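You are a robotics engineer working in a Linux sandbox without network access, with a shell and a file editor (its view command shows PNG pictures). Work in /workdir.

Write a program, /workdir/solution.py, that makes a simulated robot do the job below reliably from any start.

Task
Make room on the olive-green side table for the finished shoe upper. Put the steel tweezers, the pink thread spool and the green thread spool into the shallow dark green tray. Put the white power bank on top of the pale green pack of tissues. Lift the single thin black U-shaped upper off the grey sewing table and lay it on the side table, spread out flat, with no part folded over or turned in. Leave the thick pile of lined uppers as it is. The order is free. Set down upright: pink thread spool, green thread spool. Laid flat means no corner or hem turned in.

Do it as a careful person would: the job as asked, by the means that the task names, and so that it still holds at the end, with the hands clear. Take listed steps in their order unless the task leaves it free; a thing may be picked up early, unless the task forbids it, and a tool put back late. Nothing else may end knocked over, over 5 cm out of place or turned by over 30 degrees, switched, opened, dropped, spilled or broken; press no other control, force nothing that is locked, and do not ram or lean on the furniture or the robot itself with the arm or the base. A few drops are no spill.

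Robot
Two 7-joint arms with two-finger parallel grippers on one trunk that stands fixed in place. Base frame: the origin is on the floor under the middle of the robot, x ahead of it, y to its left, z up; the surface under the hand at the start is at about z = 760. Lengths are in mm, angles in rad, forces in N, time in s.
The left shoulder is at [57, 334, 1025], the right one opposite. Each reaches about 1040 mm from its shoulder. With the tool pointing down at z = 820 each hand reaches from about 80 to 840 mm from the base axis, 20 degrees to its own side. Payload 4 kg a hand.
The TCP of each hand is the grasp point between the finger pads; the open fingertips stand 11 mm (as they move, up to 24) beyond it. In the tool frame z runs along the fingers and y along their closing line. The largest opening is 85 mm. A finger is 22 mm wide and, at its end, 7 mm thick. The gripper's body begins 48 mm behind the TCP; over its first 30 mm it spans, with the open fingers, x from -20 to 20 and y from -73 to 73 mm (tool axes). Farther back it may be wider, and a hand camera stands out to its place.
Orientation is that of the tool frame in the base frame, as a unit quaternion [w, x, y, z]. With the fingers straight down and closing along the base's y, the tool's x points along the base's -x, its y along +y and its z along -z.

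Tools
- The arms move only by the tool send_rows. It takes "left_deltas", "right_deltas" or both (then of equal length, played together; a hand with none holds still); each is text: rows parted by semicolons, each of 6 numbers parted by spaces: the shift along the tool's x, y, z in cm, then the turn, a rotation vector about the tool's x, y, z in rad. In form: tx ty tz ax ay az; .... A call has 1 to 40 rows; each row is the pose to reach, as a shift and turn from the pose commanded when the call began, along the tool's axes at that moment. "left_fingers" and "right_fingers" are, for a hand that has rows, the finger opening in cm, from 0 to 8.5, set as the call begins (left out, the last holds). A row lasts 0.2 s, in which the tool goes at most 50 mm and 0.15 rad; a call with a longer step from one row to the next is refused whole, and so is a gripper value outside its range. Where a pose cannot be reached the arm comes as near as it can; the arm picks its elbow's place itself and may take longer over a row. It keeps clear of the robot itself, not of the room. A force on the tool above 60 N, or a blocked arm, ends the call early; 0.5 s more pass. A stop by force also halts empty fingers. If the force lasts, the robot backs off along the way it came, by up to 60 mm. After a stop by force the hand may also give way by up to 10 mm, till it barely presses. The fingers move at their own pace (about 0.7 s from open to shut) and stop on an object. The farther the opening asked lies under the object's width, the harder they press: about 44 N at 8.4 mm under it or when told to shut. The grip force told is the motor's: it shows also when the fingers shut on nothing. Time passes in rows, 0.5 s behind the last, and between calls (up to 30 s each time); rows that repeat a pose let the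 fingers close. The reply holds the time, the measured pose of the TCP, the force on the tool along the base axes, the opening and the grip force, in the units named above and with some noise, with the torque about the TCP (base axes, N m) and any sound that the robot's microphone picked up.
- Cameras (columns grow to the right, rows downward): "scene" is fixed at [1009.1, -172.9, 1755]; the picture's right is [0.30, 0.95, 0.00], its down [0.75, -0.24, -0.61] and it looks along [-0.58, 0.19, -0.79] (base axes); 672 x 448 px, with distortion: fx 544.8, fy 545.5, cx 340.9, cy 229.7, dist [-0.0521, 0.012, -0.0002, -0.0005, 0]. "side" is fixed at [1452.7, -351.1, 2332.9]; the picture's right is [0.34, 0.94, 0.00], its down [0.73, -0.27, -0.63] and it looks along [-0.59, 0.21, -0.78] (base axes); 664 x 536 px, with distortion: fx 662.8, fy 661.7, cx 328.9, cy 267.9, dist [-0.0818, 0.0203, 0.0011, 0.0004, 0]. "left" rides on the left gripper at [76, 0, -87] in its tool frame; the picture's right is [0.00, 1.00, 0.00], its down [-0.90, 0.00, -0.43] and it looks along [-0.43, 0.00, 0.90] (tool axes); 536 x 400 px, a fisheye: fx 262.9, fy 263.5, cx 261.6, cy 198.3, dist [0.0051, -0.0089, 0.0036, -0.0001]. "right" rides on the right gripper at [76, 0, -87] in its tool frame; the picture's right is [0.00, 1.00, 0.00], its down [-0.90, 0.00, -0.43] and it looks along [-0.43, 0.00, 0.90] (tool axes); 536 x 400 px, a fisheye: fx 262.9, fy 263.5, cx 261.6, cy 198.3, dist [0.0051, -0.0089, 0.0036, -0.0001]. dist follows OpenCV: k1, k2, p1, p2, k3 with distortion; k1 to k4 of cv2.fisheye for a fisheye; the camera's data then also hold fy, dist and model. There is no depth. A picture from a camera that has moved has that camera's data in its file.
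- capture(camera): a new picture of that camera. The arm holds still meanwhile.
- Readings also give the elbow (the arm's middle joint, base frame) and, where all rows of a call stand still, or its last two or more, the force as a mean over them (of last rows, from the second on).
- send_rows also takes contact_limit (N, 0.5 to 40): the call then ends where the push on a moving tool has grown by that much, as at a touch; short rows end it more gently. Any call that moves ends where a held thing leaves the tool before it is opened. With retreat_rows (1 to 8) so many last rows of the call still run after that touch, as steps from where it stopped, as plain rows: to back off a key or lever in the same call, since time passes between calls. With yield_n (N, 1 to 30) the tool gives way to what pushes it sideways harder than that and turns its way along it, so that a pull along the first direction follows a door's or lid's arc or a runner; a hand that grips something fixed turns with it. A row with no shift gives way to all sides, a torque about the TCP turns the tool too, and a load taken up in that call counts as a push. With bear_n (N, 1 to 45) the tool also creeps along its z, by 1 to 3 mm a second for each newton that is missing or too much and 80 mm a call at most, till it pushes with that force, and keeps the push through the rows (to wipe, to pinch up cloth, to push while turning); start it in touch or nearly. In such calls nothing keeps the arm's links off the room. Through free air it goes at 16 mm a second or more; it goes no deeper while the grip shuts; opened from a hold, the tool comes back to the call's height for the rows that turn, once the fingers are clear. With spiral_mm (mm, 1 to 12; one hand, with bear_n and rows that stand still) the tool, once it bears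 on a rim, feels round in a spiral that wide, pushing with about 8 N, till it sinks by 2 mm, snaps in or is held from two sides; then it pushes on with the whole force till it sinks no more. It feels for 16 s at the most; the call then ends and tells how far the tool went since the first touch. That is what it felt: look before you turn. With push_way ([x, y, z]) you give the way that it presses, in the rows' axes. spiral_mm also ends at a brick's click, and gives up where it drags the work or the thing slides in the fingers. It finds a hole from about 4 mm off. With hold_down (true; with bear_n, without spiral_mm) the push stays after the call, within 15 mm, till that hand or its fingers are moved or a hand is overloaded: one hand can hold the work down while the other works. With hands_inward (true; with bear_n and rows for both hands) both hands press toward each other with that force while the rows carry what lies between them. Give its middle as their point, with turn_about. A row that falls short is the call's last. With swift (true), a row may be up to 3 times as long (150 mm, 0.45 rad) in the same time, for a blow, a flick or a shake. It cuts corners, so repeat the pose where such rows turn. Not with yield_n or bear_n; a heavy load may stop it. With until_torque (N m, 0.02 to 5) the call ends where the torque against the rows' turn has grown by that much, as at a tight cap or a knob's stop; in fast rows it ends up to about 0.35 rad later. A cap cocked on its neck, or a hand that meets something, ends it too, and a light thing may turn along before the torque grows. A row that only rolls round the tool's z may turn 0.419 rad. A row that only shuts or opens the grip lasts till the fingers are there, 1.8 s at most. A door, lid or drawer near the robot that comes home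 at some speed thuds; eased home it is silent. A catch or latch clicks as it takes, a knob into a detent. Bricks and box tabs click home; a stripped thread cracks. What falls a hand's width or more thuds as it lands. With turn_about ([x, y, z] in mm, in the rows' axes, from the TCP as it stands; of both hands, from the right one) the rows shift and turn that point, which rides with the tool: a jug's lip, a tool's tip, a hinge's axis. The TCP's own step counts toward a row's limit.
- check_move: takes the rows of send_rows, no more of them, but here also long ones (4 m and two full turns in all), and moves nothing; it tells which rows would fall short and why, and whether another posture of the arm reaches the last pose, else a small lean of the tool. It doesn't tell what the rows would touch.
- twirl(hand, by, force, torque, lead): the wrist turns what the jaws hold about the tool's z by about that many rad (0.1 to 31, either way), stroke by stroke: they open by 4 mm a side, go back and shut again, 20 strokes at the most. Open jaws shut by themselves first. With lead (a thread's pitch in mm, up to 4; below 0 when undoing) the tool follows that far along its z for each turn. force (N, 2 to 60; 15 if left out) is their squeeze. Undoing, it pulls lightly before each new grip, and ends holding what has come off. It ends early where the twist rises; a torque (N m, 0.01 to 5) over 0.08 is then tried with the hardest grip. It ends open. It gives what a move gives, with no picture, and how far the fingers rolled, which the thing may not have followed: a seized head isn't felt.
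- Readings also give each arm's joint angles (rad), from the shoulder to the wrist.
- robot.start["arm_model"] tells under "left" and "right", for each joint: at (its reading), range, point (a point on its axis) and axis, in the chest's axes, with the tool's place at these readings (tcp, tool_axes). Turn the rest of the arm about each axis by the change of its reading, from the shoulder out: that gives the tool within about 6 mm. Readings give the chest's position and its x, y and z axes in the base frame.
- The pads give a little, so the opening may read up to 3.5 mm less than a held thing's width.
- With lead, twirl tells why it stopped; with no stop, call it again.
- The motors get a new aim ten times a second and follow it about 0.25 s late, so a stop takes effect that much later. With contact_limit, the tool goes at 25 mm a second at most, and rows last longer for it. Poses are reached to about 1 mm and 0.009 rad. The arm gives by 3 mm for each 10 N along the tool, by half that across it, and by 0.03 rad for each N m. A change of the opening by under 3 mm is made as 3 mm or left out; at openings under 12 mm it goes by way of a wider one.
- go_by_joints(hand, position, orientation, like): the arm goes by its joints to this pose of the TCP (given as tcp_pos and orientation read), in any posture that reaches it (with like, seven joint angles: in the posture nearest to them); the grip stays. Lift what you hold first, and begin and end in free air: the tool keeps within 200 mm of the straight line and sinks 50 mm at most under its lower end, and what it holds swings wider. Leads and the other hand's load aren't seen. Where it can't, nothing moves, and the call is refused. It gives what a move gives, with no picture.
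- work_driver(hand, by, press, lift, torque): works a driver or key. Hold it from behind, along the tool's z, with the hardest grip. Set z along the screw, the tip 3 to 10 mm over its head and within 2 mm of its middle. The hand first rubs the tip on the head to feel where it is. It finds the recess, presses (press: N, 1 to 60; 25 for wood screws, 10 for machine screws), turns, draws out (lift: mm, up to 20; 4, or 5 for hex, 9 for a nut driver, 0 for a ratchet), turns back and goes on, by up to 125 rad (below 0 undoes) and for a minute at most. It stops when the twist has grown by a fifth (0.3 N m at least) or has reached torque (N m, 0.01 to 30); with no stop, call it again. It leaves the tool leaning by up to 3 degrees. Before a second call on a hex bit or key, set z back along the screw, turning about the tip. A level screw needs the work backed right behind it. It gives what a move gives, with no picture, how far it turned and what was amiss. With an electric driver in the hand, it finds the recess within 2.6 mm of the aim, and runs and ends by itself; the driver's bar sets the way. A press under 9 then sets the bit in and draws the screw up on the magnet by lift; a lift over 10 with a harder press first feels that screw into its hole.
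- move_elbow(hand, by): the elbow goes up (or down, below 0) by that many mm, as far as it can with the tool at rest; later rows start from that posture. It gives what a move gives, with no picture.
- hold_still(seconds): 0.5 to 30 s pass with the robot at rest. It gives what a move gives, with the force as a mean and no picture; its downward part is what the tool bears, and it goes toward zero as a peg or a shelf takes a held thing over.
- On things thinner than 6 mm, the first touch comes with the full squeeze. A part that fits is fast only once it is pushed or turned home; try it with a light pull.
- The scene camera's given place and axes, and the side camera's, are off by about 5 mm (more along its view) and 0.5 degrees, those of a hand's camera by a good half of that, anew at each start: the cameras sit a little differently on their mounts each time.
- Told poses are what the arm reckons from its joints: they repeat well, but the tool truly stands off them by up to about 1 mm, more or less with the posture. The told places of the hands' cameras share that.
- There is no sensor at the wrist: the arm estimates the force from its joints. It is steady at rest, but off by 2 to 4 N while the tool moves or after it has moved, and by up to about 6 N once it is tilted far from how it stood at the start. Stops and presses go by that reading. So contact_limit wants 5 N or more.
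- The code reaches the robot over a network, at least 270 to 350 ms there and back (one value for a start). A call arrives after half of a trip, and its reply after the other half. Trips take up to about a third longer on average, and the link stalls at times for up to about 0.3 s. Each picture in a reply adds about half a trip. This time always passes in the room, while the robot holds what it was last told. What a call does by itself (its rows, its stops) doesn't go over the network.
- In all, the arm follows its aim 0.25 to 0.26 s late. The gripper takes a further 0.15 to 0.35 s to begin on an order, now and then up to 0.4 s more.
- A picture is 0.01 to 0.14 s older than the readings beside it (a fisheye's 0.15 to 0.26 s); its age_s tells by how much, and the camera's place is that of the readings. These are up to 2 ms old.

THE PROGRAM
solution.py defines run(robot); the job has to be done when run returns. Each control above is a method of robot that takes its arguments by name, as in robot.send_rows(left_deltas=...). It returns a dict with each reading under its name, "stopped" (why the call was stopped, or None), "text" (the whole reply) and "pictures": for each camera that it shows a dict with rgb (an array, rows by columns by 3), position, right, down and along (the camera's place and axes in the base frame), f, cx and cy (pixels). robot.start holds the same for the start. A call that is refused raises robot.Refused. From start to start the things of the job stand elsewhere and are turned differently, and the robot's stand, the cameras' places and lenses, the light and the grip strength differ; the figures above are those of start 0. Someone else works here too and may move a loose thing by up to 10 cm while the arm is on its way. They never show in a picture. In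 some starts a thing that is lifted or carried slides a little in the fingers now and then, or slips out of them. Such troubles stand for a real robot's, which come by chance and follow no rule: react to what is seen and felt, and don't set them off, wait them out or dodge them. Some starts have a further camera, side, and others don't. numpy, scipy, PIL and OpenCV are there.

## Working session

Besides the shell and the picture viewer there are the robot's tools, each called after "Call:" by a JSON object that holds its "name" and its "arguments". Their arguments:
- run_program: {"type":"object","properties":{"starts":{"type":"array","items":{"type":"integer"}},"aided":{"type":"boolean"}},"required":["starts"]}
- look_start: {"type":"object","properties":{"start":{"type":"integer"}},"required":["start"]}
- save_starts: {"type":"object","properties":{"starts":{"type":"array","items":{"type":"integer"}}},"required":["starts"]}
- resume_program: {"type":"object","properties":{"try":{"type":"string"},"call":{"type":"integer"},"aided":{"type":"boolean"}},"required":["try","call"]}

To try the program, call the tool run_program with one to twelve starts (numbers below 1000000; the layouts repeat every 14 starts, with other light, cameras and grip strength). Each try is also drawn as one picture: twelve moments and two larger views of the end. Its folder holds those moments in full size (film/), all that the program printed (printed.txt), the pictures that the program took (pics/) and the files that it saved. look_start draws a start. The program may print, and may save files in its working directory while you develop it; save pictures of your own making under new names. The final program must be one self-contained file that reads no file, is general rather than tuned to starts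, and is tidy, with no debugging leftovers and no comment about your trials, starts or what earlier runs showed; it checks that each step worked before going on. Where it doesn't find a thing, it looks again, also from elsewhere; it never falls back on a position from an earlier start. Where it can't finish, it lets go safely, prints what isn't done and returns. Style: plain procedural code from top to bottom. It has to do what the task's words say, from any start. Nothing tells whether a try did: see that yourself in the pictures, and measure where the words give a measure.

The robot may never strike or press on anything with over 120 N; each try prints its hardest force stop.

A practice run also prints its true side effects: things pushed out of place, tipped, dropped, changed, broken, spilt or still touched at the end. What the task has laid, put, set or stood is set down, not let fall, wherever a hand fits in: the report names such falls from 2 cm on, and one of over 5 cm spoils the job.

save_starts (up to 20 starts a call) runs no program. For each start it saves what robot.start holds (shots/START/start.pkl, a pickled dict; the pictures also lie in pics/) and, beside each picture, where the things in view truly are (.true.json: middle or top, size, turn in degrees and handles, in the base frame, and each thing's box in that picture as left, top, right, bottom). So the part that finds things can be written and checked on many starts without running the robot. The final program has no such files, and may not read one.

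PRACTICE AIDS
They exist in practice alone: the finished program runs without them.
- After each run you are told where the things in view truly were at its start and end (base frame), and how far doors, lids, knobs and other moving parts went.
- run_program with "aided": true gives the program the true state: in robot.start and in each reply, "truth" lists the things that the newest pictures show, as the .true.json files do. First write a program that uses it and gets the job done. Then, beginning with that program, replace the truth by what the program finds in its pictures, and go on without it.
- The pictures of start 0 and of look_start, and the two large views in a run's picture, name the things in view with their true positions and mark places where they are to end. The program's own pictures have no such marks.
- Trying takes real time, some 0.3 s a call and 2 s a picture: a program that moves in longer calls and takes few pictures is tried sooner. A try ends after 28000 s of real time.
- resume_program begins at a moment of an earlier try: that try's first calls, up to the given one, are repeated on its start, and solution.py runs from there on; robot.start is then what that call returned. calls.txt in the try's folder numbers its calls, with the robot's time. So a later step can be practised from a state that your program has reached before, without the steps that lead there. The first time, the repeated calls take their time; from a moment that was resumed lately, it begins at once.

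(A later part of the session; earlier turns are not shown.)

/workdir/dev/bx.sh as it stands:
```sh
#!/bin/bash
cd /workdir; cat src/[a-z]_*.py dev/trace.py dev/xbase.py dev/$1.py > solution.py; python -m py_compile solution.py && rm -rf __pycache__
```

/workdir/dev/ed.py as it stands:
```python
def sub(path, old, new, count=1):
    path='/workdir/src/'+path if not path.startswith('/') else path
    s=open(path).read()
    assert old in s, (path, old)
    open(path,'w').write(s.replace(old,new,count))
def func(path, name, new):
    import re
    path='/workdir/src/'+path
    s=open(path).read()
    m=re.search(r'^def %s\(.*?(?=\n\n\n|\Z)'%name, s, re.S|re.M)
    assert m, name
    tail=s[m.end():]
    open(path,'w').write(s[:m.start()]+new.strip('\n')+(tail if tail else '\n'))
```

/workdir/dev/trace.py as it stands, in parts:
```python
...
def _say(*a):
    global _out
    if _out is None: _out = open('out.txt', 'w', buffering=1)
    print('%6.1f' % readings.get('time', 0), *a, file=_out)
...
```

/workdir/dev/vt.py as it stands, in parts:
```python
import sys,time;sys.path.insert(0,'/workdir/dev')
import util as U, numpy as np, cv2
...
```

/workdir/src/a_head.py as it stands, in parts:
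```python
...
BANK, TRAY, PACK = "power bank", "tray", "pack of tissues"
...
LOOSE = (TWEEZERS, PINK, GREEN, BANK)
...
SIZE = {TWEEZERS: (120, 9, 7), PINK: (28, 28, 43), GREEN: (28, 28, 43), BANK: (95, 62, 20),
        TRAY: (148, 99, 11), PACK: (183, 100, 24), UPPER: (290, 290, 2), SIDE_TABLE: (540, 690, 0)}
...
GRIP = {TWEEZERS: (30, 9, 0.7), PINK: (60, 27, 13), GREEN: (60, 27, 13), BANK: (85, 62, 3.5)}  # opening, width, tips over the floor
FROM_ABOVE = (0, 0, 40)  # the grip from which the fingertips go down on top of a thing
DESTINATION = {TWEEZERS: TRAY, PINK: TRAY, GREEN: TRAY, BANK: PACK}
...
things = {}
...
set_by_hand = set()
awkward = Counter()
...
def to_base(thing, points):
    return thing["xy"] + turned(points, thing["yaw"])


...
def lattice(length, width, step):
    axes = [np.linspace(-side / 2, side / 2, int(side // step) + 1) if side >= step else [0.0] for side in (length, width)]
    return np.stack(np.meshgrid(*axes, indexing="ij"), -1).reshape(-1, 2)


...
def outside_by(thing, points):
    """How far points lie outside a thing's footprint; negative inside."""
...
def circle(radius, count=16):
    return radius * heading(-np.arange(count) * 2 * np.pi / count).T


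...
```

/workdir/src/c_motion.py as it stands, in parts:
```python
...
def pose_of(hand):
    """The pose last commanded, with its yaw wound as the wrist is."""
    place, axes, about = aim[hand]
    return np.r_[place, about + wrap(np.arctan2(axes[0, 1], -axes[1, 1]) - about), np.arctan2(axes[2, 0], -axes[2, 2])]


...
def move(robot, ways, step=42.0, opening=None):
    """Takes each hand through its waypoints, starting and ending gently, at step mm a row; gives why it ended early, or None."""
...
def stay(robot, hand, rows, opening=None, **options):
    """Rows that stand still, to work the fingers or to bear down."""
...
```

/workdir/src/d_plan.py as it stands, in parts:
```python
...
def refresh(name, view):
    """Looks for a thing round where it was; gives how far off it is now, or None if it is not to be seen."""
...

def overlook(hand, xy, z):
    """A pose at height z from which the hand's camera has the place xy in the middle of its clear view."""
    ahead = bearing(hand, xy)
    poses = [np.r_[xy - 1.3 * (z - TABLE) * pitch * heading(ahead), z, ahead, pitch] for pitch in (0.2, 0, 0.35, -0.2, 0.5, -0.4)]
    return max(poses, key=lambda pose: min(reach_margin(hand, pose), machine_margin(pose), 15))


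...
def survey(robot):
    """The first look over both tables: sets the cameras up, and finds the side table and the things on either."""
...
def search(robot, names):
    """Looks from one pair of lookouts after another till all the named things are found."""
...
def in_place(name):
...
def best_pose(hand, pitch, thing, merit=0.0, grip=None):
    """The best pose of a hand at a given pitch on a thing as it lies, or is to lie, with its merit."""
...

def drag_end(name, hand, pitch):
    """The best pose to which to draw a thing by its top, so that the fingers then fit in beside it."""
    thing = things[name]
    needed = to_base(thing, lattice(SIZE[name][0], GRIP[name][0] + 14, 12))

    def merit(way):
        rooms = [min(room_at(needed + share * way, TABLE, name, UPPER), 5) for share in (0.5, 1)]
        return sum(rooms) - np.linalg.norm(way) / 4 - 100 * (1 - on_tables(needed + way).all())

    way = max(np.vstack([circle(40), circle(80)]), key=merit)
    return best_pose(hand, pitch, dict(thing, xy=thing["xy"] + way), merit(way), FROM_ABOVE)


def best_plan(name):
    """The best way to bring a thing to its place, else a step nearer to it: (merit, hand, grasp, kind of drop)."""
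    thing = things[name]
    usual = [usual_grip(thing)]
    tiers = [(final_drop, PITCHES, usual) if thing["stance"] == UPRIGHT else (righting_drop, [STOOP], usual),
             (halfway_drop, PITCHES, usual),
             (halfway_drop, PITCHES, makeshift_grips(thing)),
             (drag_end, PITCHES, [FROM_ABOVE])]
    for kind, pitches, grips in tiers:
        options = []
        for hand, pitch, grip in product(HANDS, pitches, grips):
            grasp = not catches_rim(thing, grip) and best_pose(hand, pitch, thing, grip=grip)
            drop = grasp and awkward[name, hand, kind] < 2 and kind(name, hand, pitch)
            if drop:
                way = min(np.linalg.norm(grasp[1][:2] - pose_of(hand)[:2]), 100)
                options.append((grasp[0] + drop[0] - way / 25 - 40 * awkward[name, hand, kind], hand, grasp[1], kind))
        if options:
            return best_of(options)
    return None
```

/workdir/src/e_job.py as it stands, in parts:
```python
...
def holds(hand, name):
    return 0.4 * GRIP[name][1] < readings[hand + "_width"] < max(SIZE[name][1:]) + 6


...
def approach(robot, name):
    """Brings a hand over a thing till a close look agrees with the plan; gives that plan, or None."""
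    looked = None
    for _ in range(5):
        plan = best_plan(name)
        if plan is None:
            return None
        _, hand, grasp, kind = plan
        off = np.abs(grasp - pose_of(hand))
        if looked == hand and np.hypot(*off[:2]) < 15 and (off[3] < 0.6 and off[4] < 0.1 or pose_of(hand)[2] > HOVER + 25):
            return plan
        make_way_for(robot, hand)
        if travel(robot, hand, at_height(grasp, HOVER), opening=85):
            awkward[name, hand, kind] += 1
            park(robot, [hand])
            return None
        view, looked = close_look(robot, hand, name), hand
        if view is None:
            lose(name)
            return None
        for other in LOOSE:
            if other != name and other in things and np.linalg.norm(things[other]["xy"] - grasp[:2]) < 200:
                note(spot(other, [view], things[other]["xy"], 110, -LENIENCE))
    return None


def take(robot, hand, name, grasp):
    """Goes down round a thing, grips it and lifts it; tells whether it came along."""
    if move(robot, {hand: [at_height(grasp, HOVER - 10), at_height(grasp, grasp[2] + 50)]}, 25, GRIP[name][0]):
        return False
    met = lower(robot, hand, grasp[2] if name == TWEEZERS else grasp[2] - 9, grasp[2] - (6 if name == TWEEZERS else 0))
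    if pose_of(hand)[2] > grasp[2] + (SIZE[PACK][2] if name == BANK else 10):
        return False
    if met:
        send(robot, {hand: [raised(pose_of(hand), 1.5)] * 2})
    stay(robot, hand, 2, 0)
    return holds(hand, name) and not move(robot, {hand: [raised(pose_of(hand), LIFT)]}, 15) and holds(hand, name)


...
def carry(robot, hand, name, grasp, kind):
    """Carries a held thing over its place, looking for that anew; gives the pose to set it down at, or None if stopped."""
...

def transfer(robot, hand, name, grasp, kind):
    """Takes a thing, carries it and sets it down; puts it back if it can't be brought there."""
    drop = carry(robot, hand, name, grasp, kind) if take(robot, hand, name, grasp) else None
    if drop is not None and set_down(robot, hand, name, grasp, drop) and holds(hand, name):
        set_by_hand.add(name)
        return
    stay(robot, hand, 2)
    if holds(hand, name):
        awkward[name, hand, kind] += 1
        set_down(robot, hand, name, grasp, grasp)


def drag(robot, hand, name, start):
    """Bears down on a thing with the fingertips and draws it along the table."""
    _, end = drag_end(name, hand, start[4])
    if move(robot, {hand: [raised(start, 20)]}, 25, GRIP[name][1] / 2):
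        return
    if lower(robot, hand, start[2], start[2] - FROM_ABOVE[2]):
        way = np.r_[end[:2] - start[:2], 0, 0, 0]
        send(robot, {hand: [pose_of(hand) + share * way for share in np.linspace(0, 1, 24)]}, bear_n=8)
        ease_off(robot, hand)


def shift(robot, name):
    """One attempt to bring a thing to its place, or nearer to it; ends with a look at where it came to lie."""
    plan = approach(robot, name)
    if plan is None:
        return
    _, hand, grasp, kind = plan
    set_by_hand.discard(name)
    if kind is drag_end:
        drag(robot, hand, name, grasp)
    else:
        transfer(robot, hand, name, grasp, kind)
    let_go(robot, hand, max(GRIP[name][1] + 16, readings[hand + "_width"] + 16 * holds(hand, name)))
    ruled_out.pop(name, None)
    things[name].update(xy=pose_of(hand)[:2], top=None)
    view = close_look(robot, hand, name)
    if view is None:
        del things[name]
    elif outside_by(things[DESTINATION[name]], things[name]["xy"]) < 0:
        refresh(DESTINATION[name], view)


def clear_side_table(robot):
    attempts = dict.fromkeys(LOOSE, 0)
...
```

Call:
{"name": "run_program", "arguments": {"starts": [95,84,83], "aided": true}}

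```text
start 95: the program ran to its end; ended at 268 s after 118 calls; force stops 1, the hardest at 60 N; side effects: bobbin tray was pushed out of place; picture: runs/024_start95/film.png
truly, at the start (base frame, mm): tweezers middle [491.0, 132.0, 764.0], turned -135.0 degrees; bobbin tray middle [408.0, -196.0, 765.0], turned -112.0 degrees; thread spool middle [384.0, 404.0, 781.0], turned 22.0 degrees; thread spool middle [453.0, 310.0, 781.0], turned 61.0 degrees; power bank middle [350.0, 196.0, 770.0], turned -102.0 degrees; pack of tissues middle [398.0, -397.0, 772.0], turned 118.0 degrees; shoe upper middle [674.0, -117.0, 762.0], its own corners [[563.0, -53.0, 762.0], [559.0, -208.0, 762.0], [827.0, -216.0, 762.0], [731.0, 57.0, 762.0]], 100% lying open; side table top [570.0, 400.0, 760.0], turned -90.0 degrees
truly, at the end (base frame, mm): tweezers middle [491.0, 132.0, 764.0], turned -135.0 degrees; bobbin tray middle [515.0, -169.0, 765.0], turned -101.0 degrees; thread spool middle [384.0, 404.0, 781.0], turned 22.0 degrees; thread spool middle [453.0, 310.0, 781.0], turned 61.0 degrees; power bank middle [419.0, 203.0, 770.0], turned -73.0 degrees; pack of tissues middle [406.0, -416.0, 772.0], turned 107.0 degrees; shoe upper middle [727.0, -112.0, 762.0], its own corners [[617.0, -46.0, 762.0], [609.0, -201.0, 762.0], [878.0, -215.0, 761.0], [788.0, 60.0, 762.0]], 100% lying open; side table top [570.0, 400.0, 760.0], turned -90.0 degrees; pre-tension nut middle [463.0, -625.0, 980.0], turned to 135.0 degrees (shut 0.0, open 270.0); foot pressure screw middle [548.0, -587.0, 1019.0], turned to 135.0 degrees (shut 0.0, open 270.0); winder spindle middle [550.0, -775.0, 996.0], turned to 0.0 degrees (shut 0.0, open 360.0); foot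 lifter middle [589.0, -570.0, 862.0], turned to -0.0 degrees (shut 0.0, open 80.0); winder latch middle [533.0, -812.0, 1003.0], turned to 0.0 degrees (shut 0.0, open 48.0); presser foot middle [539.0, -588.0, 784.0], slid to -0.0 (shut 0.0, open 13.0); stitch length dial middle [459.0, -812.0, 892.0], turned to 90.0 degrees (shut 0.0, open 180.0); slide plate middle [530.0, -548.0, 760.0], slid to -0.0 (shut 0.0, open 45.0)
truly, parts that move: foot pressure screw turns from 0 (shut) to 270 (open) degrees: 135 at the start, 135 to 135 on the way, 135 at the end; pre-tension nut turns from 0 (shut) to 270 (open) degrees: 135 at the start, 135 to 135 on the way, 135 at the end; foot lifter turns from 0 (shut) to 80 (open) degrees: -0 at the start, -0 to -0 on the way, -0 at the end; needle bar slides from 0 (shut) to 31 (open) mm: 0 at the start, 0 to 0 on the way, 0 at the end; tension nut turns from 0 (shut) to 270 (open) degrees: 135 at the start, 135 to 135 on the way, 135 at the end; take-up lever turns from 0 (shut) to 45 (open) degrees: 0 at the start, 0 to 0 on the way, 0 at the end; slide plate slides from 0 (shut) to 45 (open) mm: -0 at the start, -0 to -0 on the way, -0 at the end; presser foot slides from 0 (shut) to 13 (open) mm: -0 at the start, -0 to -0 on the way, -0 at the end
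Not done: tweezers, pink spool, green spool, power bank, shoe upper

start 84: the program ran to its end; ended at 211 s after 94 calls; force stops 0; side effects: bobbin tray was pushed out of place; picture: runs/024_start84/film.png
truly, at the start (base frame, mm): tweezers middle [340.0, 95.0, 764.0], turned -85.0 degrees; bobbin tray middle [310.0, -280.0, 765.0], turned -90.0 degrees; thread spool middle [370.0, 250.0, 781.0], turned -90.0 degrees; thread spool middle [470.0, 150.0, 781.0], turned -90.0 degrees; power bank middle [274.0, 141.0, 770.0], turned -87.0 degrees; pack of tissues middle [370.0, -450.0, 772.0], turned -90.0 degrees; shoe upper middle [574.0, -116.0, 762.0], its own corners [[463.0, -53.0, 762.0], [459.0, -208.0, 762.0], [727.0, -216.0, 762.0], [631.0, 57.0, 762.0]], 100% lying open; side table top [470.0, 400.0, 760.0], turned -90.0 degrees; lined upper middle [674.0, -472.0, 762.0], its own corners [[555.0, -398.0, 762.0], [546.0, -541.0, 762.0], [790.0, -613.0, 762.0], [780.0, -323.0, 761.0]], 100% lying open; foot pressure screw middle [448.0, -587.0, 1019.0], turned to 135.0 degrees (shut 0.0, open 270.0); lined upper middle [676.0, -486.0, 771.0], its own corners [[550.0, -413.0, 771.0], [555.0, -557.0, 771.0], [778.0, -637.0, 770.0], [796.0, -348.0, 771.0]], 100% lying open
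truly, at the end (base frame, mm): tweezers middle [340.0, 95.0, 764.0], turned -85.0 degrees; bobbin tray middle [302.0, -225.0, 765.0], turned -75.0 degrees; thread spool middle [370.0, 250.0, 781.0], turned -90.0 degrees; thread spool middle [470.0, 150.0, 781.0], turned -90.0 degrees; power bank middle [379.0, -457.0, 794.0], turned -87.0 degrees; pack of tissues middle [371.0, -455.0, 772.0], turned -89.0 degrees; shoe upper middle [574.0, -116.0, 762.0], its own corners [[463.0, -53.0, 762.0], [459.0, -208.0, 762.0], [727.0, -216.0, 762.0], [631.0, 57.0, 762.0]], 100% lying open; side table top [470.0, 400.0, 760.0], turned -90.0 degrees; foot pressure screw middle [448.0, -587.0, 1019.0], turned to 135.0 degrees (shut 0.0, open 270.0); pre-tension nut middle [363.0, -625.0, 980.0], turned to 135.0 degrees (shut 0.0, open 270.0); foot lifter middle [489.0, -570.0, 862.0], turned to -0.0 degrees (shut 0.0, open 80.0); winder spindle middle [450.0, -775.0, 996.0], turned to 0.0 degrees (shut 0.0, open 360.0); winder latch middle [433.0, -812.0, 1003.0], turned to 0.0 degrees (shut 0.0, open 48.0); presser foot middle [439.0, -588.0, 784.0], slid to -0.0 (shut 0.0, open 13.0); slide plate middle [430.0, -548.0, 760.0], slid to -0.0 (shut 0.0, open 45.0); seam key middle [456.0, -875.0, 1025.0], slid to -0.0 (shut 0.0, open 3.0)
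truly, parts that move: foot pressure screw turns from 0 (shut) to 270 (open) degrees: 135 at the start, 135 to 135 on the way, 135 at the end; foot lifter turns from 0 (shut) to 80 (open) degrees: -0 at the start, -0 to -0 on the way, -0 at the end; pre-tension nut turns from 0 (shut) to 270 (open) degrees: 135 at the start, 135 to 135 on the way, 135 at the end; slide plate slides from 0 (shut) to 45 (open) mm: -0 at the start, -0 to -0 on the way, -0 at the end; presser foot slides from 0 (shut) to 13 (open) mm: -0 at the start, -0 to -0 on the way, -0 at the end; tension nut turns from 0 (shut) to 270 (open) degrees: 135 at the start, 135 to 135 on the way, 135 at the end; needle bar slides from 0 (shut) to 31 (open) mm: 0 at the start, 0 to 0 on the way, 0 at the end; winder spindle turns from 0 (shut) to 360 (open) degrees: 0 at the start, 0 to 0 on the way, 0 at the end
Not done: tweezers, pink spool, green spool, shoe upper

start 83: the program ran to its end; ended at 272 s after 124 calls; force stops 0; side effects: tissue pack was pushed out of place; power bank was dropped, not set down; picture: runs/024_start83/film.png
truly, at the start (base frame, mm): tweezers middle [413.0, 196.0, 764.0], turned -69.0 degrees; bobbin tray middle [348.0, -214.0, 765.0], turned -159.0 degrees; thread spool middle [503.0, 490.0, 781.0], turned 24.0 degrees; thread spool middle [550.0, 414.0, 781.0], turned -150.0 degrees; power bank middle [300.0, 130.0, 770.0], turned -153.0 degrees; pack of tissues middle [374.0, -411.0, 772.0], turned -114.0 degrees; shoe upper middle [624.0, -117.0, 762.0], its own corners [[513.0, -53.0, 762.0], [509.0, -208.0, 762.0], [777.0, -216.0, 762.0], [681.0, 57.0, 762.0]], 100% lying open; side table top [520.0, 400.0, 760.0], turned -90.0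 degrees
truly, at the end (base frame, mm): tweezers middle [413.0, 196.0, 764.0], turned -69.0 degrees; bobbin tray middle [334.0, -177.0, 765.0], turned -145.0 degrees; thread spool middle [503.0, 490.0, 781.0], turned 24.0 degrees; thread spool middle [550.0, 414.0, 781.0], turned -150.0 degrees; power bank middle [455.0, -204.0, 770.0], turned 110.0 degrees; pack of tissues middle [482.0, -339.0, 772.0], turned -87.0 degrees; shoe upper middle [629.0, -114.0, 762.0], its own corners [[517.0, -51.0, 762.0], [513.0, -206.0, 762.0], [782.0, -214.0, 762.0], [685.0, 59.0, 762.0]], 100% lying open; side table top [520.0, 400.0, 760.0], turned -90.0 degrees; foot pressure screw middle [498.0, -587.0, 1019.0], turned to 135.0 degrees (shut 0.0, open 270.0); pre-tension nut middle [413.0, -625.0, 980.0], turned to 135.0 degrees (shut 0.0, open 270.0); winder spindle middle [500.0, -775.0, 996.0], turned to 0.0 degrees (shut 0.0, open 360.0); foot lifter middle [539.0, -570.0, 862.0], turned to -0.0 degrees (shut 0.0, open 80.0); winder latch middle [483.0, -812.0, 1003.0], turned to 0.0 degrees (shut 0.0, open 48.0); presser foot middle [489.0, -588.0, 784.0], slid to -0.0 (shut 0.0, open 13.0); stitch length dial middle [409.0, -812.0, 892.0], turned to 90.0 degrees (shut 0.0, open 180.0); slide plate middle [480.0, -548.0, 760.0], slid to -0.0 (shut 0.0, open 45.0)
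truly, parts that move: foot pressure screw turns from 0 (shut) to 270 (open) degrees: 135 at the start, 135 to 135 on the way, 135 at the end; pre-tension nut turns from 0 (shut) to 270 (open) degrees: 135 at the start, 135 to 135 on the way, 135 at the end; foot lifter turns from 0 (shut) to 80 (open) degrees: -0 at the start, -0 to -0 on the way, -0 at the end; needle bar slides from 0 (shut) to 31 (open) mm: 0 at the start, 0 to 0 on the way, 0 at the end; take-up lever turns from 0 (shut) to 45 (open) degrees: 0 at the start, 0 to 0 on the way, 0 at the end; slide plate slides from 0 (shut) to 45 (open) mm: -0 at the start, -0 to -0 on the way, -0 at the end; presser foot slides from 0 (shut) to 13 (open) mm: -0 at the start, -0 to -0 on the way, -0 at the end; winder spindle turns from 0 (shut) to 360 (open) degrees: 0 at the start, 0 to 0 on the way, 0 at the end
Not done: tweezers, pink spool, green spool, power bank, shoe upper
```

```bash
cd /workdir && for s in 95 84 83; do echo == $s; awk '$1>55' runs/024_start$s/out.txt | grep -vE "look#|straighten|joints|spot <(twee|pink|green|shoe)|carry" | cut -c1-140 | grep -vE "lower.*False" | awk '{k=$2 $3; if (k==p && $2=="spot") next; p=k; print}' | head -42; done
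```

```text
== 95
  57.1 take  right power bank [352 195 782 -0.22 0.00] -> False | z 803.6 w 0.0 F [-1.9, -1.3, 17.1]
  65.1   spot  <power  383,228 yaw 168 s0.75 v1.00> err +1 -2
  67.8 approach  power bank -> (59.7 right [385 229 782 -0.22 0.00] final_drop)
  78.7 take  right power bank [385 229 782 -0.22 0.00] -> True | z 840.4 w 61.9 F [-0.2, 0.5, -1.9]
  85.1   spot  <pack o 399,-396 yaw 28 s0.67 v0.36> err +1 +1
  85.1 FAULT bank 1
  96.4   spot  <power  420,-312 yaw 29 s0.76 v1.00> err -7 -4 tilt 17
  99.0 approach  power bank -> (0.5 right [422 -311 818 0.51 0.00] drag_end)
 103.8 lower  right 818.5 778.5 -> True | z 828.7 w 30.7 F [-0.8, 1.3, 2.8]
 111.3 drag  right power bank [422 -311 818 0.51 0.00] -> None | z 848.7 w 30.7 F [0.4, 0.7, 0.7]
 117.1   spot  <power  398,-303 yaw 27 s0.96 v1.00> err +1 -1 tilt 8
 119.6 approach  power bank -> (-6.5 right [398 -302 818 0.46 0.00] drag_end)
 125.8 lower  right 818.5 778.5 -> True | z 813.8 w 31.7 F [0.8, 0.0, 1.6]
 133.4 drag  right power bank [398 -302 818 0.46 0.00] -> None | z 851.9 w 31.7 F [0.4, 0.9, 2.0]
 138.9   spot  <power  429,-288 yaw 27 s0.96 v1.00> err +0 +0 tilt 8
 141.5 approach  power bank -> (21.7 right [429 -288 818 0.46 0.00] drag_end)
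 147.7 lower  right 818.5 778.5 -> True | z 813.8 w 30.7 F [-0.1, 0.6, 3.7]
 155.2 drag  right power bank [429 -288 818 0.46 0.00] -> None | z 851.3 w 30.7 F [0.1, 0.0, 0.6]
 160.6   spot  <power  497,-285 yaw 24 s0.95 v1.00> err -0 -1 tilt 8
 163.1 approach  power bank -> (62.9 right [497 -284 782 0.42 0.00] final_drop)
 174.0 !! send right err 1 [497 -284 840 0.42 0.00] w 23.3 stopped in row 6 (right hand): the held thing left the tool; the commanded pose i
 174.0 take  right power bank [497 -284 782 0.42 0.00] -> False | z 840.3 w 23.3 F [1.3, 0.3, 1.4]
 180.9   spot  <power  501,-286 yaw 27 s0.94 v1.00> err +0 -1 tilt 8
 183.5 approach  power bank -> (62.9 right [501 -285 782 0.46 0.00] final_drop)
 193.1 take  right power bank [501 -285 782 0.46 0.00] -> True | z 841.1 w 63.6 F [-0.3, -0.3, -1.5]
 195.6   spot  <pack o 408,-409 yaw 19 s0.88 v0.45> err +2 +1
 198.2 FAULT bank 2
 209.4   spot  <power  428,-304 yaw 27 s0.91 v1.00> err +1 +1
 212.7 approach  power bank -> (24.0 right [429 -305 818 0.46 0.00] drag_end)
 219.9 lower  right 818.5 778.5 -> True | z 803.6 w 30.7 F [-0.2, 0.1, 3.1]
 227.4 drag  right power bank [429 -305 818 0.46 0.00] -> None | z 840.7 w 30.7 F [-0.6, 0.6, 0.4]
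 232.9   spot  <power  454,-275 yaw 2 s0.70 v0.96> err +3 +0
 236.0 approach  power bank -> (36.4 right [454 -275 791 0.04 0.00] halfway_drop)
 245.9 take  right power bank [454 -275 791 0.04 0.00] -> True | z 849.6 w 61.9 F [0.3, -0.2, -2.2]
 255.3 lower  right 782.0 770.0 -> True | z 802.3 w 41.5 F [0.1, 0.3, 4.9]
 262.1   spot  <power  423,204 yaw 17 s0.74 v1.00> err +4 +1
 267.7 end cpu 29 <side t 584,348 yaw 0 s0.80 v1.00> <tray 410,-197 yaw 69 s0.83 v1.00> <pack o 408,-409 yaw 17 s0.67 v0.37> <shoe u 676,-11
== 84
  59.5 take  right power bank [272 141 782 0.04 0.00] -> True | z 840.4 w 62.1 F [-0.5, 0.6, -3.4]
  65.9   spot  <pack o 371,-446 yaw -2 s0.70 v0.37> err +1 +4
  65.9 FAULT bank 1
  76.5   spot  <power  372,-380 yaw 179 s0.82 v1.00> err -3 +0 tilt 28
  79.2 approach  power bank -> (39.8 right [372 -380 818 -0.03 0.00] drag_end)
  84.2 lower  right 818.5 778.5 -> True | z 826.1 w 30.7 F [0.9, -0.4, 0.4]
  91.7 drag  right power bank [372 -380 818 -0.03 0.00] -> None | z 840.5 w 31.4 F [0.1, -0.2, -2.4]
  97.7   spot  <power  415,-329 yaw 0 s0.91 v1.00> err +2 +1
 100.3 approach  power bank -> (60.1 right [414 -329 782 -0.02 0.00] final_drop)
 110.3 take  right power bank [414 -329 782 -0.02 0.00] -> True | z 839.9 w 62.4 F [-0.2, 0.8, -4.2]
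 112.6   spot  <pack o 376,-463 yaw 8 s0.74 v0.44> err +5 -9
 117.8 FAULT bank 2
 129.4   spot  <power  370,-366 yaw 7 s0.90 v1.00> err -3 -2 tilt 23
 132.5 approach  power bank -> (40.8 right [369 -364 818 0.08 0.00] drag_end)
 139.9 lower  right 818.5 778.5 -> True | z 803.7 w 30.7 F [-0.1, -1.1, 4.0]
 147.4 drag  right power bank [369 -364 818 0.08 0.00] -> None | z 840.5 w 30.7 F [0.6, -0.4, -2.3]
 153.4   spot  <power  415,-342 yaw 179 s0.87 v1.00> err +2 +3
 156.4 approach  power bank -> (48.8 right [415 -343 782 -0.02 0.00] final_drop)
 166.4 take  right power bank [415 -343 782 -0.02 0.00] -> True | z 840.1 w 62.4 F [-0.6, -0.4, -4.9]
 168.6   spot  <pack o 373,-455 yaw 2 s0.69 v0.36> err +2 -1
 168.6 FAULT bank 3
 179.7   spot  <power  307,-261 yaw 13 s0.98 v1.00> err -4 -0
 182.2 approach  power bank -> (51.0 right [307 -262 782 0.23 0.00] final_drop)
 192.2 take  right power bank [307 -262 782 0.23 0.00] -> True | z 840.0 w 62.4 F [-0.9, -1.0, -6.0]
 194.9   spot  <pack o 374,-457 yaw 3 s0.69 v0.38> err +3 -3
 201.1 lower  right 806.0 770.0 -> True | z 802.1 w 62.4 F [0.8, -1.0, -0.2]
 207.1   spot  <power  383,-456 yaw 4 hi s0.80 v1.00> err +4 +1
 207.1   spot  <pack o 373,-454 yaw 1 s0.86 v0.90> err +2 +1
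 210.9 end cpu 27 <side t 485,351 yaw 0 s0.76 v0.97> <tray 313,-279 yaw 90 s0.84 v1.00> <pack o 373,-454 yaw 1 s0.86 v0.90> <shoe u 575,-116
== 83
  59.8 take  right power bank [299 132 782 2.04 0.00] -> True | z 840.5 w 61.9 F [-1.4, 1.2, -3.2]
  66.2   spot  <pack o 375,-410 yaw 154 s0.74 v0.37> err +1 +1
  66.2 FAULT bank 1
  77.5   spot  <power  425,-293 yaw -1 s0.94 v0.99> err +1 -1
  80.7 approach  power bank -> (63.4 right [427 -292 782 -0.02 0.00] final_drop)
  86.5 lower  right 773.0 782.0 -> True | z 794.8 w 85.2 F [1.5, 0.1, -0.7]
  90.1 take  right power bank [427 -292 782 -0.02 0.00] -> False | z 805.1 w 0.0 F [-1.8, 5.3, 19.1]
  99.1   spot  <power  429,-255 yaw -2 s0.91 v0.99> err +2 -0
 101.8 approach  power bank -> (51.1 right [430 -255 791 -0.04 0.00] halfway_drop)
 107.8 lower  right 782.5 791.5 -> True | z 794.5 w 85.2 F [-0.6, 1.7, 0.0]
 111.2 take  right power bank [430 -255 791 -0.04 0.00] -> False | z 803.9 w 0.0 F [-1.9, -0.1, 17.1]
 119.3   spot  <power  431,-256 yaw -1 s0.92 v1.00> err +2 -0
 122.1 approach  power bank -> (51.3 right [431 -256 791 -0.02 0.00] halfway_drop)
 128.2 lower  right 782.5 791.5 -> True | z 794.7 w 85.2 F [-1.2, 0.9, -0.8]
 131.7 take  right power bank [431 -256 791 -0.02 0.00] -> False | z 803.8 w 0.0 F [-1.2, 2.9, 14.8]
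 139.7   spot  <power  433,-241 yaw -1 s0.91 v1.00> err +2 +1
 142.5 approach  power bank -> (51.2 right [433 -241 791 -0.02 0.00] halfway_drop)
 148.5 lower  right 782.5 791.5 -> True | z 794.7 w 85.2 F [-1.5, 2.0, -1.0]
 154.3 take  right power bank [433 -241 791 -0.02 0.00] -> True | z 854.1 w 62.4 F [-1.6, 0.2, -2.7]
 162.9 lower  right 782.0 770.0 -> True | z 796.3 w 61.9 F [-0.1, 2.2, -2.1]
 168.9   spot  <power  380,72 yaw 18 s0.84 v1.00> err +3 +1
 171.6 approach  power bank -> (61.8 right [379 72 782 0.32 0.00] final_drop)
 182.3 take  right power bank [379 72 782 0.32 0.00] -> True | z 840.2 w 61.9 F [-0.2, -0.1, -2.4]
 184.3 !! send right err 338 [375 -410 840 -0.45 0.00] w 51.1 stopped in row 7 (right hand): the held thing left the tool; the commanded pos
 191.7   spot  <power  377,-16 yaw 6 s0.94 v0.99> err +3 +0
 194.3 approach  power bank -> (62.0 right [376 -15 782 0.08 0.00] final_drop)
 204.8 take  right power bank [376 -15 782 0.08 0.00] -> True | z 839.7 w 61.9 F [0.0, 1.3, -3.0]
 206.5 !! send right err 351 [375 -410 840 -0.45 0.00] w 9.1 stopped in row 3 (right hand): the held thing left the tool; the commanded pose
 213.8   spot  <power  376,-19 yaw 2 s0.86 v0.99> err +2 +1
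 216.4 approach  power bank -> (62.1 right [377 -19 782 0.04 0.00] final_drop)
 226.7 take  right power bank [377 -19 782 0.04 0.00] -> True | z 840.4 w 62.4 F [-0.8, 1.1, -3.6]
 230.8   spot  <pack o 482,-337 yaw 3 s0.95 v0.57> err +0 -1
 233.9 FAULT bank 2
 245.5   spot  <power  439,-263 yaw 39 s0.80 v1.00> err -2 -1 tilt 18
 248.3 approach  power bank -> (23.7 right [438 -263 818 0.67 0.00] drag_end)
 253.4 lower  right 818.5 778.5 -> True | z 826.8 w 30.7 F [0.0, 1.1, -1.0]
 261.0 drag  right power bank [438 -263 818 0.67 0.00] -> None | z 840.7 w 31.2 F [-1.6, 1.9, -1.7]
 267.1   spot  <power  457,-202 yaw 19 s0.91 v0.98> err +2 +2
 271.4 end cpu 28 <side t 539,351 yaw 0 s0.74 v1.00> <tray 350,-210 yaw 22 s0.86 v1.00> <pack o 484,-336 yaw 183 s0.73 v0.38> <shoe u 626,-1
```

```bash
cd /workdir && awk '$1>44 && $1<66' runs/024_start95/out.txt | cut -c1-260; cat > /tmp/e3.py <<'EOF'
import sys; sys.path.insert(0,'/workdir/dev')
from ed import *
func('d_plan.py','drag_end','''
def drag_end(name, hand, pitch):
    """The nearest pose to which to draw a thing by its top, so that a finger then fits between it and the pack."""
    thing = things[name]
    needed = to_base(thing, lattice(26, GRIP[name][0] + 20, 6))

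    def merit(way):
        return 3 * min(outside_by(things[PACK], needed + way).min() - 6, 0) - np.linalg.norm(way)

    way = max(np.vstack([circle(radius) for radius in range(12, 60, 6)]), key=merit)
    return best_pose(hand, pitch, dict(thing, xy=thing["xy"] + way), merit(way), FROM_ABOVE)
''')
sub('e_job.py','np.linspace(0, 1, 24)','np.linspace(0, 1, 16)')
sub('e_job.py','grasp[2] + (SIZE[PACK][2] if name == BANK else 10)','grasp[2] + (5 if name == BANK else 10)')
func('e_job.py','transfer','''
def transfer(robot, hand, name, grasp, kind):
    """Takes a thing, carries it and sets it down; puts it back if it can't be brought there."""
    drop = carry(robot, hand, name, grasp, kind) if take(robot, hand, name, grasp) else None
    if drop is not None and set_down(robot, hand, name, grasp, drop) and holds(hand, name):
        set_by_hand.add(name)
        return
    stay(robot, hand, 2)
    if holds(hand, name):
        set_down(robot, hand, name, grasp, grasp)
''')
sub('e_job.py','''        del things[name]
    elif outside_by(things[DESTINATION[name]], things[name]["xy"]) < 0:
        refresh(DESTINATION[name], view)
''','''        del things[name]
        return
    if np.linalg.norm(things[name]["xy"] - grasp[:2]) < 15 and name not in set_by_hand:
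        awkward[name, hand, kind] += 1
    refresh_holders(view, things[name]["xy"])
''')
sub('e_job.py','''        for other in LOOSE:
            if other != name and other in things and np.linalg.norm(things[other]["xy"] - grasp[:2]) < 200:
''','''        refresh_holders(view, grasp[:2])
        for other in LOOSE:
            if other != name and other in things and np.linalg.norm(things[other]["xy"] - grasp[:2]) < 200:
''')
sub('c_motion.py','''def overlook(''','''def refresh_holders(view, xy):
    """Looks anew for the tray and the pack, as far as they are near xy."""
    for holder in (TRAY, PACK):
        if holder in things and outside_by(things[holder], xy) < 80:
            refresh(holder, view)


def overlook(''')
sub('d_plan.py','40 * awkward','25 * awkward')
EOF
python /tmp/e3.py
cat > dev/x11.py <<'EOF'

# own fault: the bank let fall once where its way crosses the pack's edge; only the bank is handled
_n = [0]
_set_down = set_down
def set_down(robot, hand, name, grasp, drop):
    if name == BANK and outside_by(things[PACK], drop[:2]) < 0 and _n[0] < 1:
        _n[0] += 1; P = things[PACK]; p = pose_of(hand)
        rng = np.random.default_rng(int(robot.start['pictures']['left']['rgb'].sum()))
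        toward = grasp[:2] - P['xy']; toward /= np.linalg.norm(toward); off = rng.uniform(0, 40)
        xy = next(P['xy'] + toward * d for d in range(300) if outside_by(P, P['xy'] + toward * d) > off)
        _say('FAULT bank', off); move(robot, {hand: [np.r_[xy, p[2], 0.85 * p[3] + 0.15 * grasp[3], p[4]]]}); stay(robot, hand, 3, 80)
        return False
    return _set_down(robot, hand, name, grasp, drop)
def work(robot):
    survey(robot)
    for _ in range(9):
        if BANK not in things: search(robot, [BANK])
        if BANK in things and not in_place(BANK): shift(robot, BANK)
EOF
dev/bx.sh x11
```

```text
  47.0 look#4 right [349 199 890 -0.24 0.00]
  47.0   spot  <power  352,195 yaw 168 s0.72 v1.00> err +2 -1
  47.0 approach  power bank -> (59.4 right [352 195 782 -0.22 0.00] final_drop)
  53.6 lower  right 773.0 782.0 -> True | z 790.8 w 85.2 F [-0.4, -1.6, 2.8]
  57.1 take  right power bank [352 195 782 -0.22 0.00] -> False | z 803.6 w 0.0 F [-1.9, -1.3, 17.1]
  65.1 look#5 right [352 195 890 -0.22 -0.00]
  65.1   spot  <power  383,228 yaw 168 s0.75 v1.00> err +1 -2Traceback (most recent call last):
  File "/tmp/e3.py", line 43, in <module>
    sub('c_motion.py','''def overlook(''','''def refresh_holders(view, xy):
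    ~~~^^^^^^^^^^^^^^^^^^^^^^^^^^^^^^^^^^^^^^^^^^^^^^^^^^^^^^^^^^^^^^^^^^^^
        """Looks anew for the tray and the pack, as far as they are near xy."""
        ^^^^^^^^^^^^^^^^^^^^^^^^^^^^^^^^^^^^^^^^^^^^^^^^^^^^^^^^^^^^^^^^^^^^^^^
    ...<4 lines>...
    
    
    def overlook(''')
    ^^^^^^^^^^^^^^^^^
  File "/workdir/dev/ed.py", line 4, in sub
    assert old in s, (path, old)
           ^^^^^^^^
AssertionError: ('/workdir/src/c_motion.py', 'def overlook(')
```

```bash
cd /workdir && cat > /tmp/e4.py <<'EOF'
import sys; sys.path.insert(0,'/workdir/dev')
from ed import *
sub('e_job.py','''        refresh_holders(view, grasp[:2])
''','')
sub('e_job.py','''    refresh_holders(view, things[name]["xy"])
''','''    for holder in (TRAY, PACK):
        if holder in things and outside_by(things[holder], things[name]["xy"]) < (0 if name in set_by_hand else 100):
            refresh(holder, view)
''')
sub('d_plan.py','40 * awkward','25 * awkward')
EOF
python /tmp/e4.py; dev/bx.sh x11; sed -n '/^def shift/,/^def clear/p' src/e_job.py
```

```text
def shift(robot, name):
    """One attempt to bring a thing to its place, or nearer to it; ends with a look at where it came to lie."""
    plan = approach(robot, name)
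    if plan is None:
        return
    _, hand, grasp, kind = plan
    set_by_hand.discard(name)
    if kind is drag_end:
        drag(robot, hand, name, grasp)
    else:
        transfer(robot, hand, name, grasp, kind)
    let_go(robot, hand, max(GRIP[name][1] + 16, readings[hand + "_width"] + 16 * holds(hand, name)))
    ruled_out.pop(name, None)
    things[name].update(xy=pose_of(hand)[:2], top=None)
    view = close_look(robot, hand, name)
    if view is None:
        del things[name]
        return
    if np.linalg.norm(things[name]["xy"] - grasp[:2]) < 15 and name not in set_by_hand:
        awkward[name, hand, kind] += 1
    for holder in (TRAY, PACK):
        if holder in things and outside_by(things[holder], things[name]["xy"]) < (0 if name in set_by_hand else 100):
            refresh(holder, view)


def clear_side_table(robot):
```

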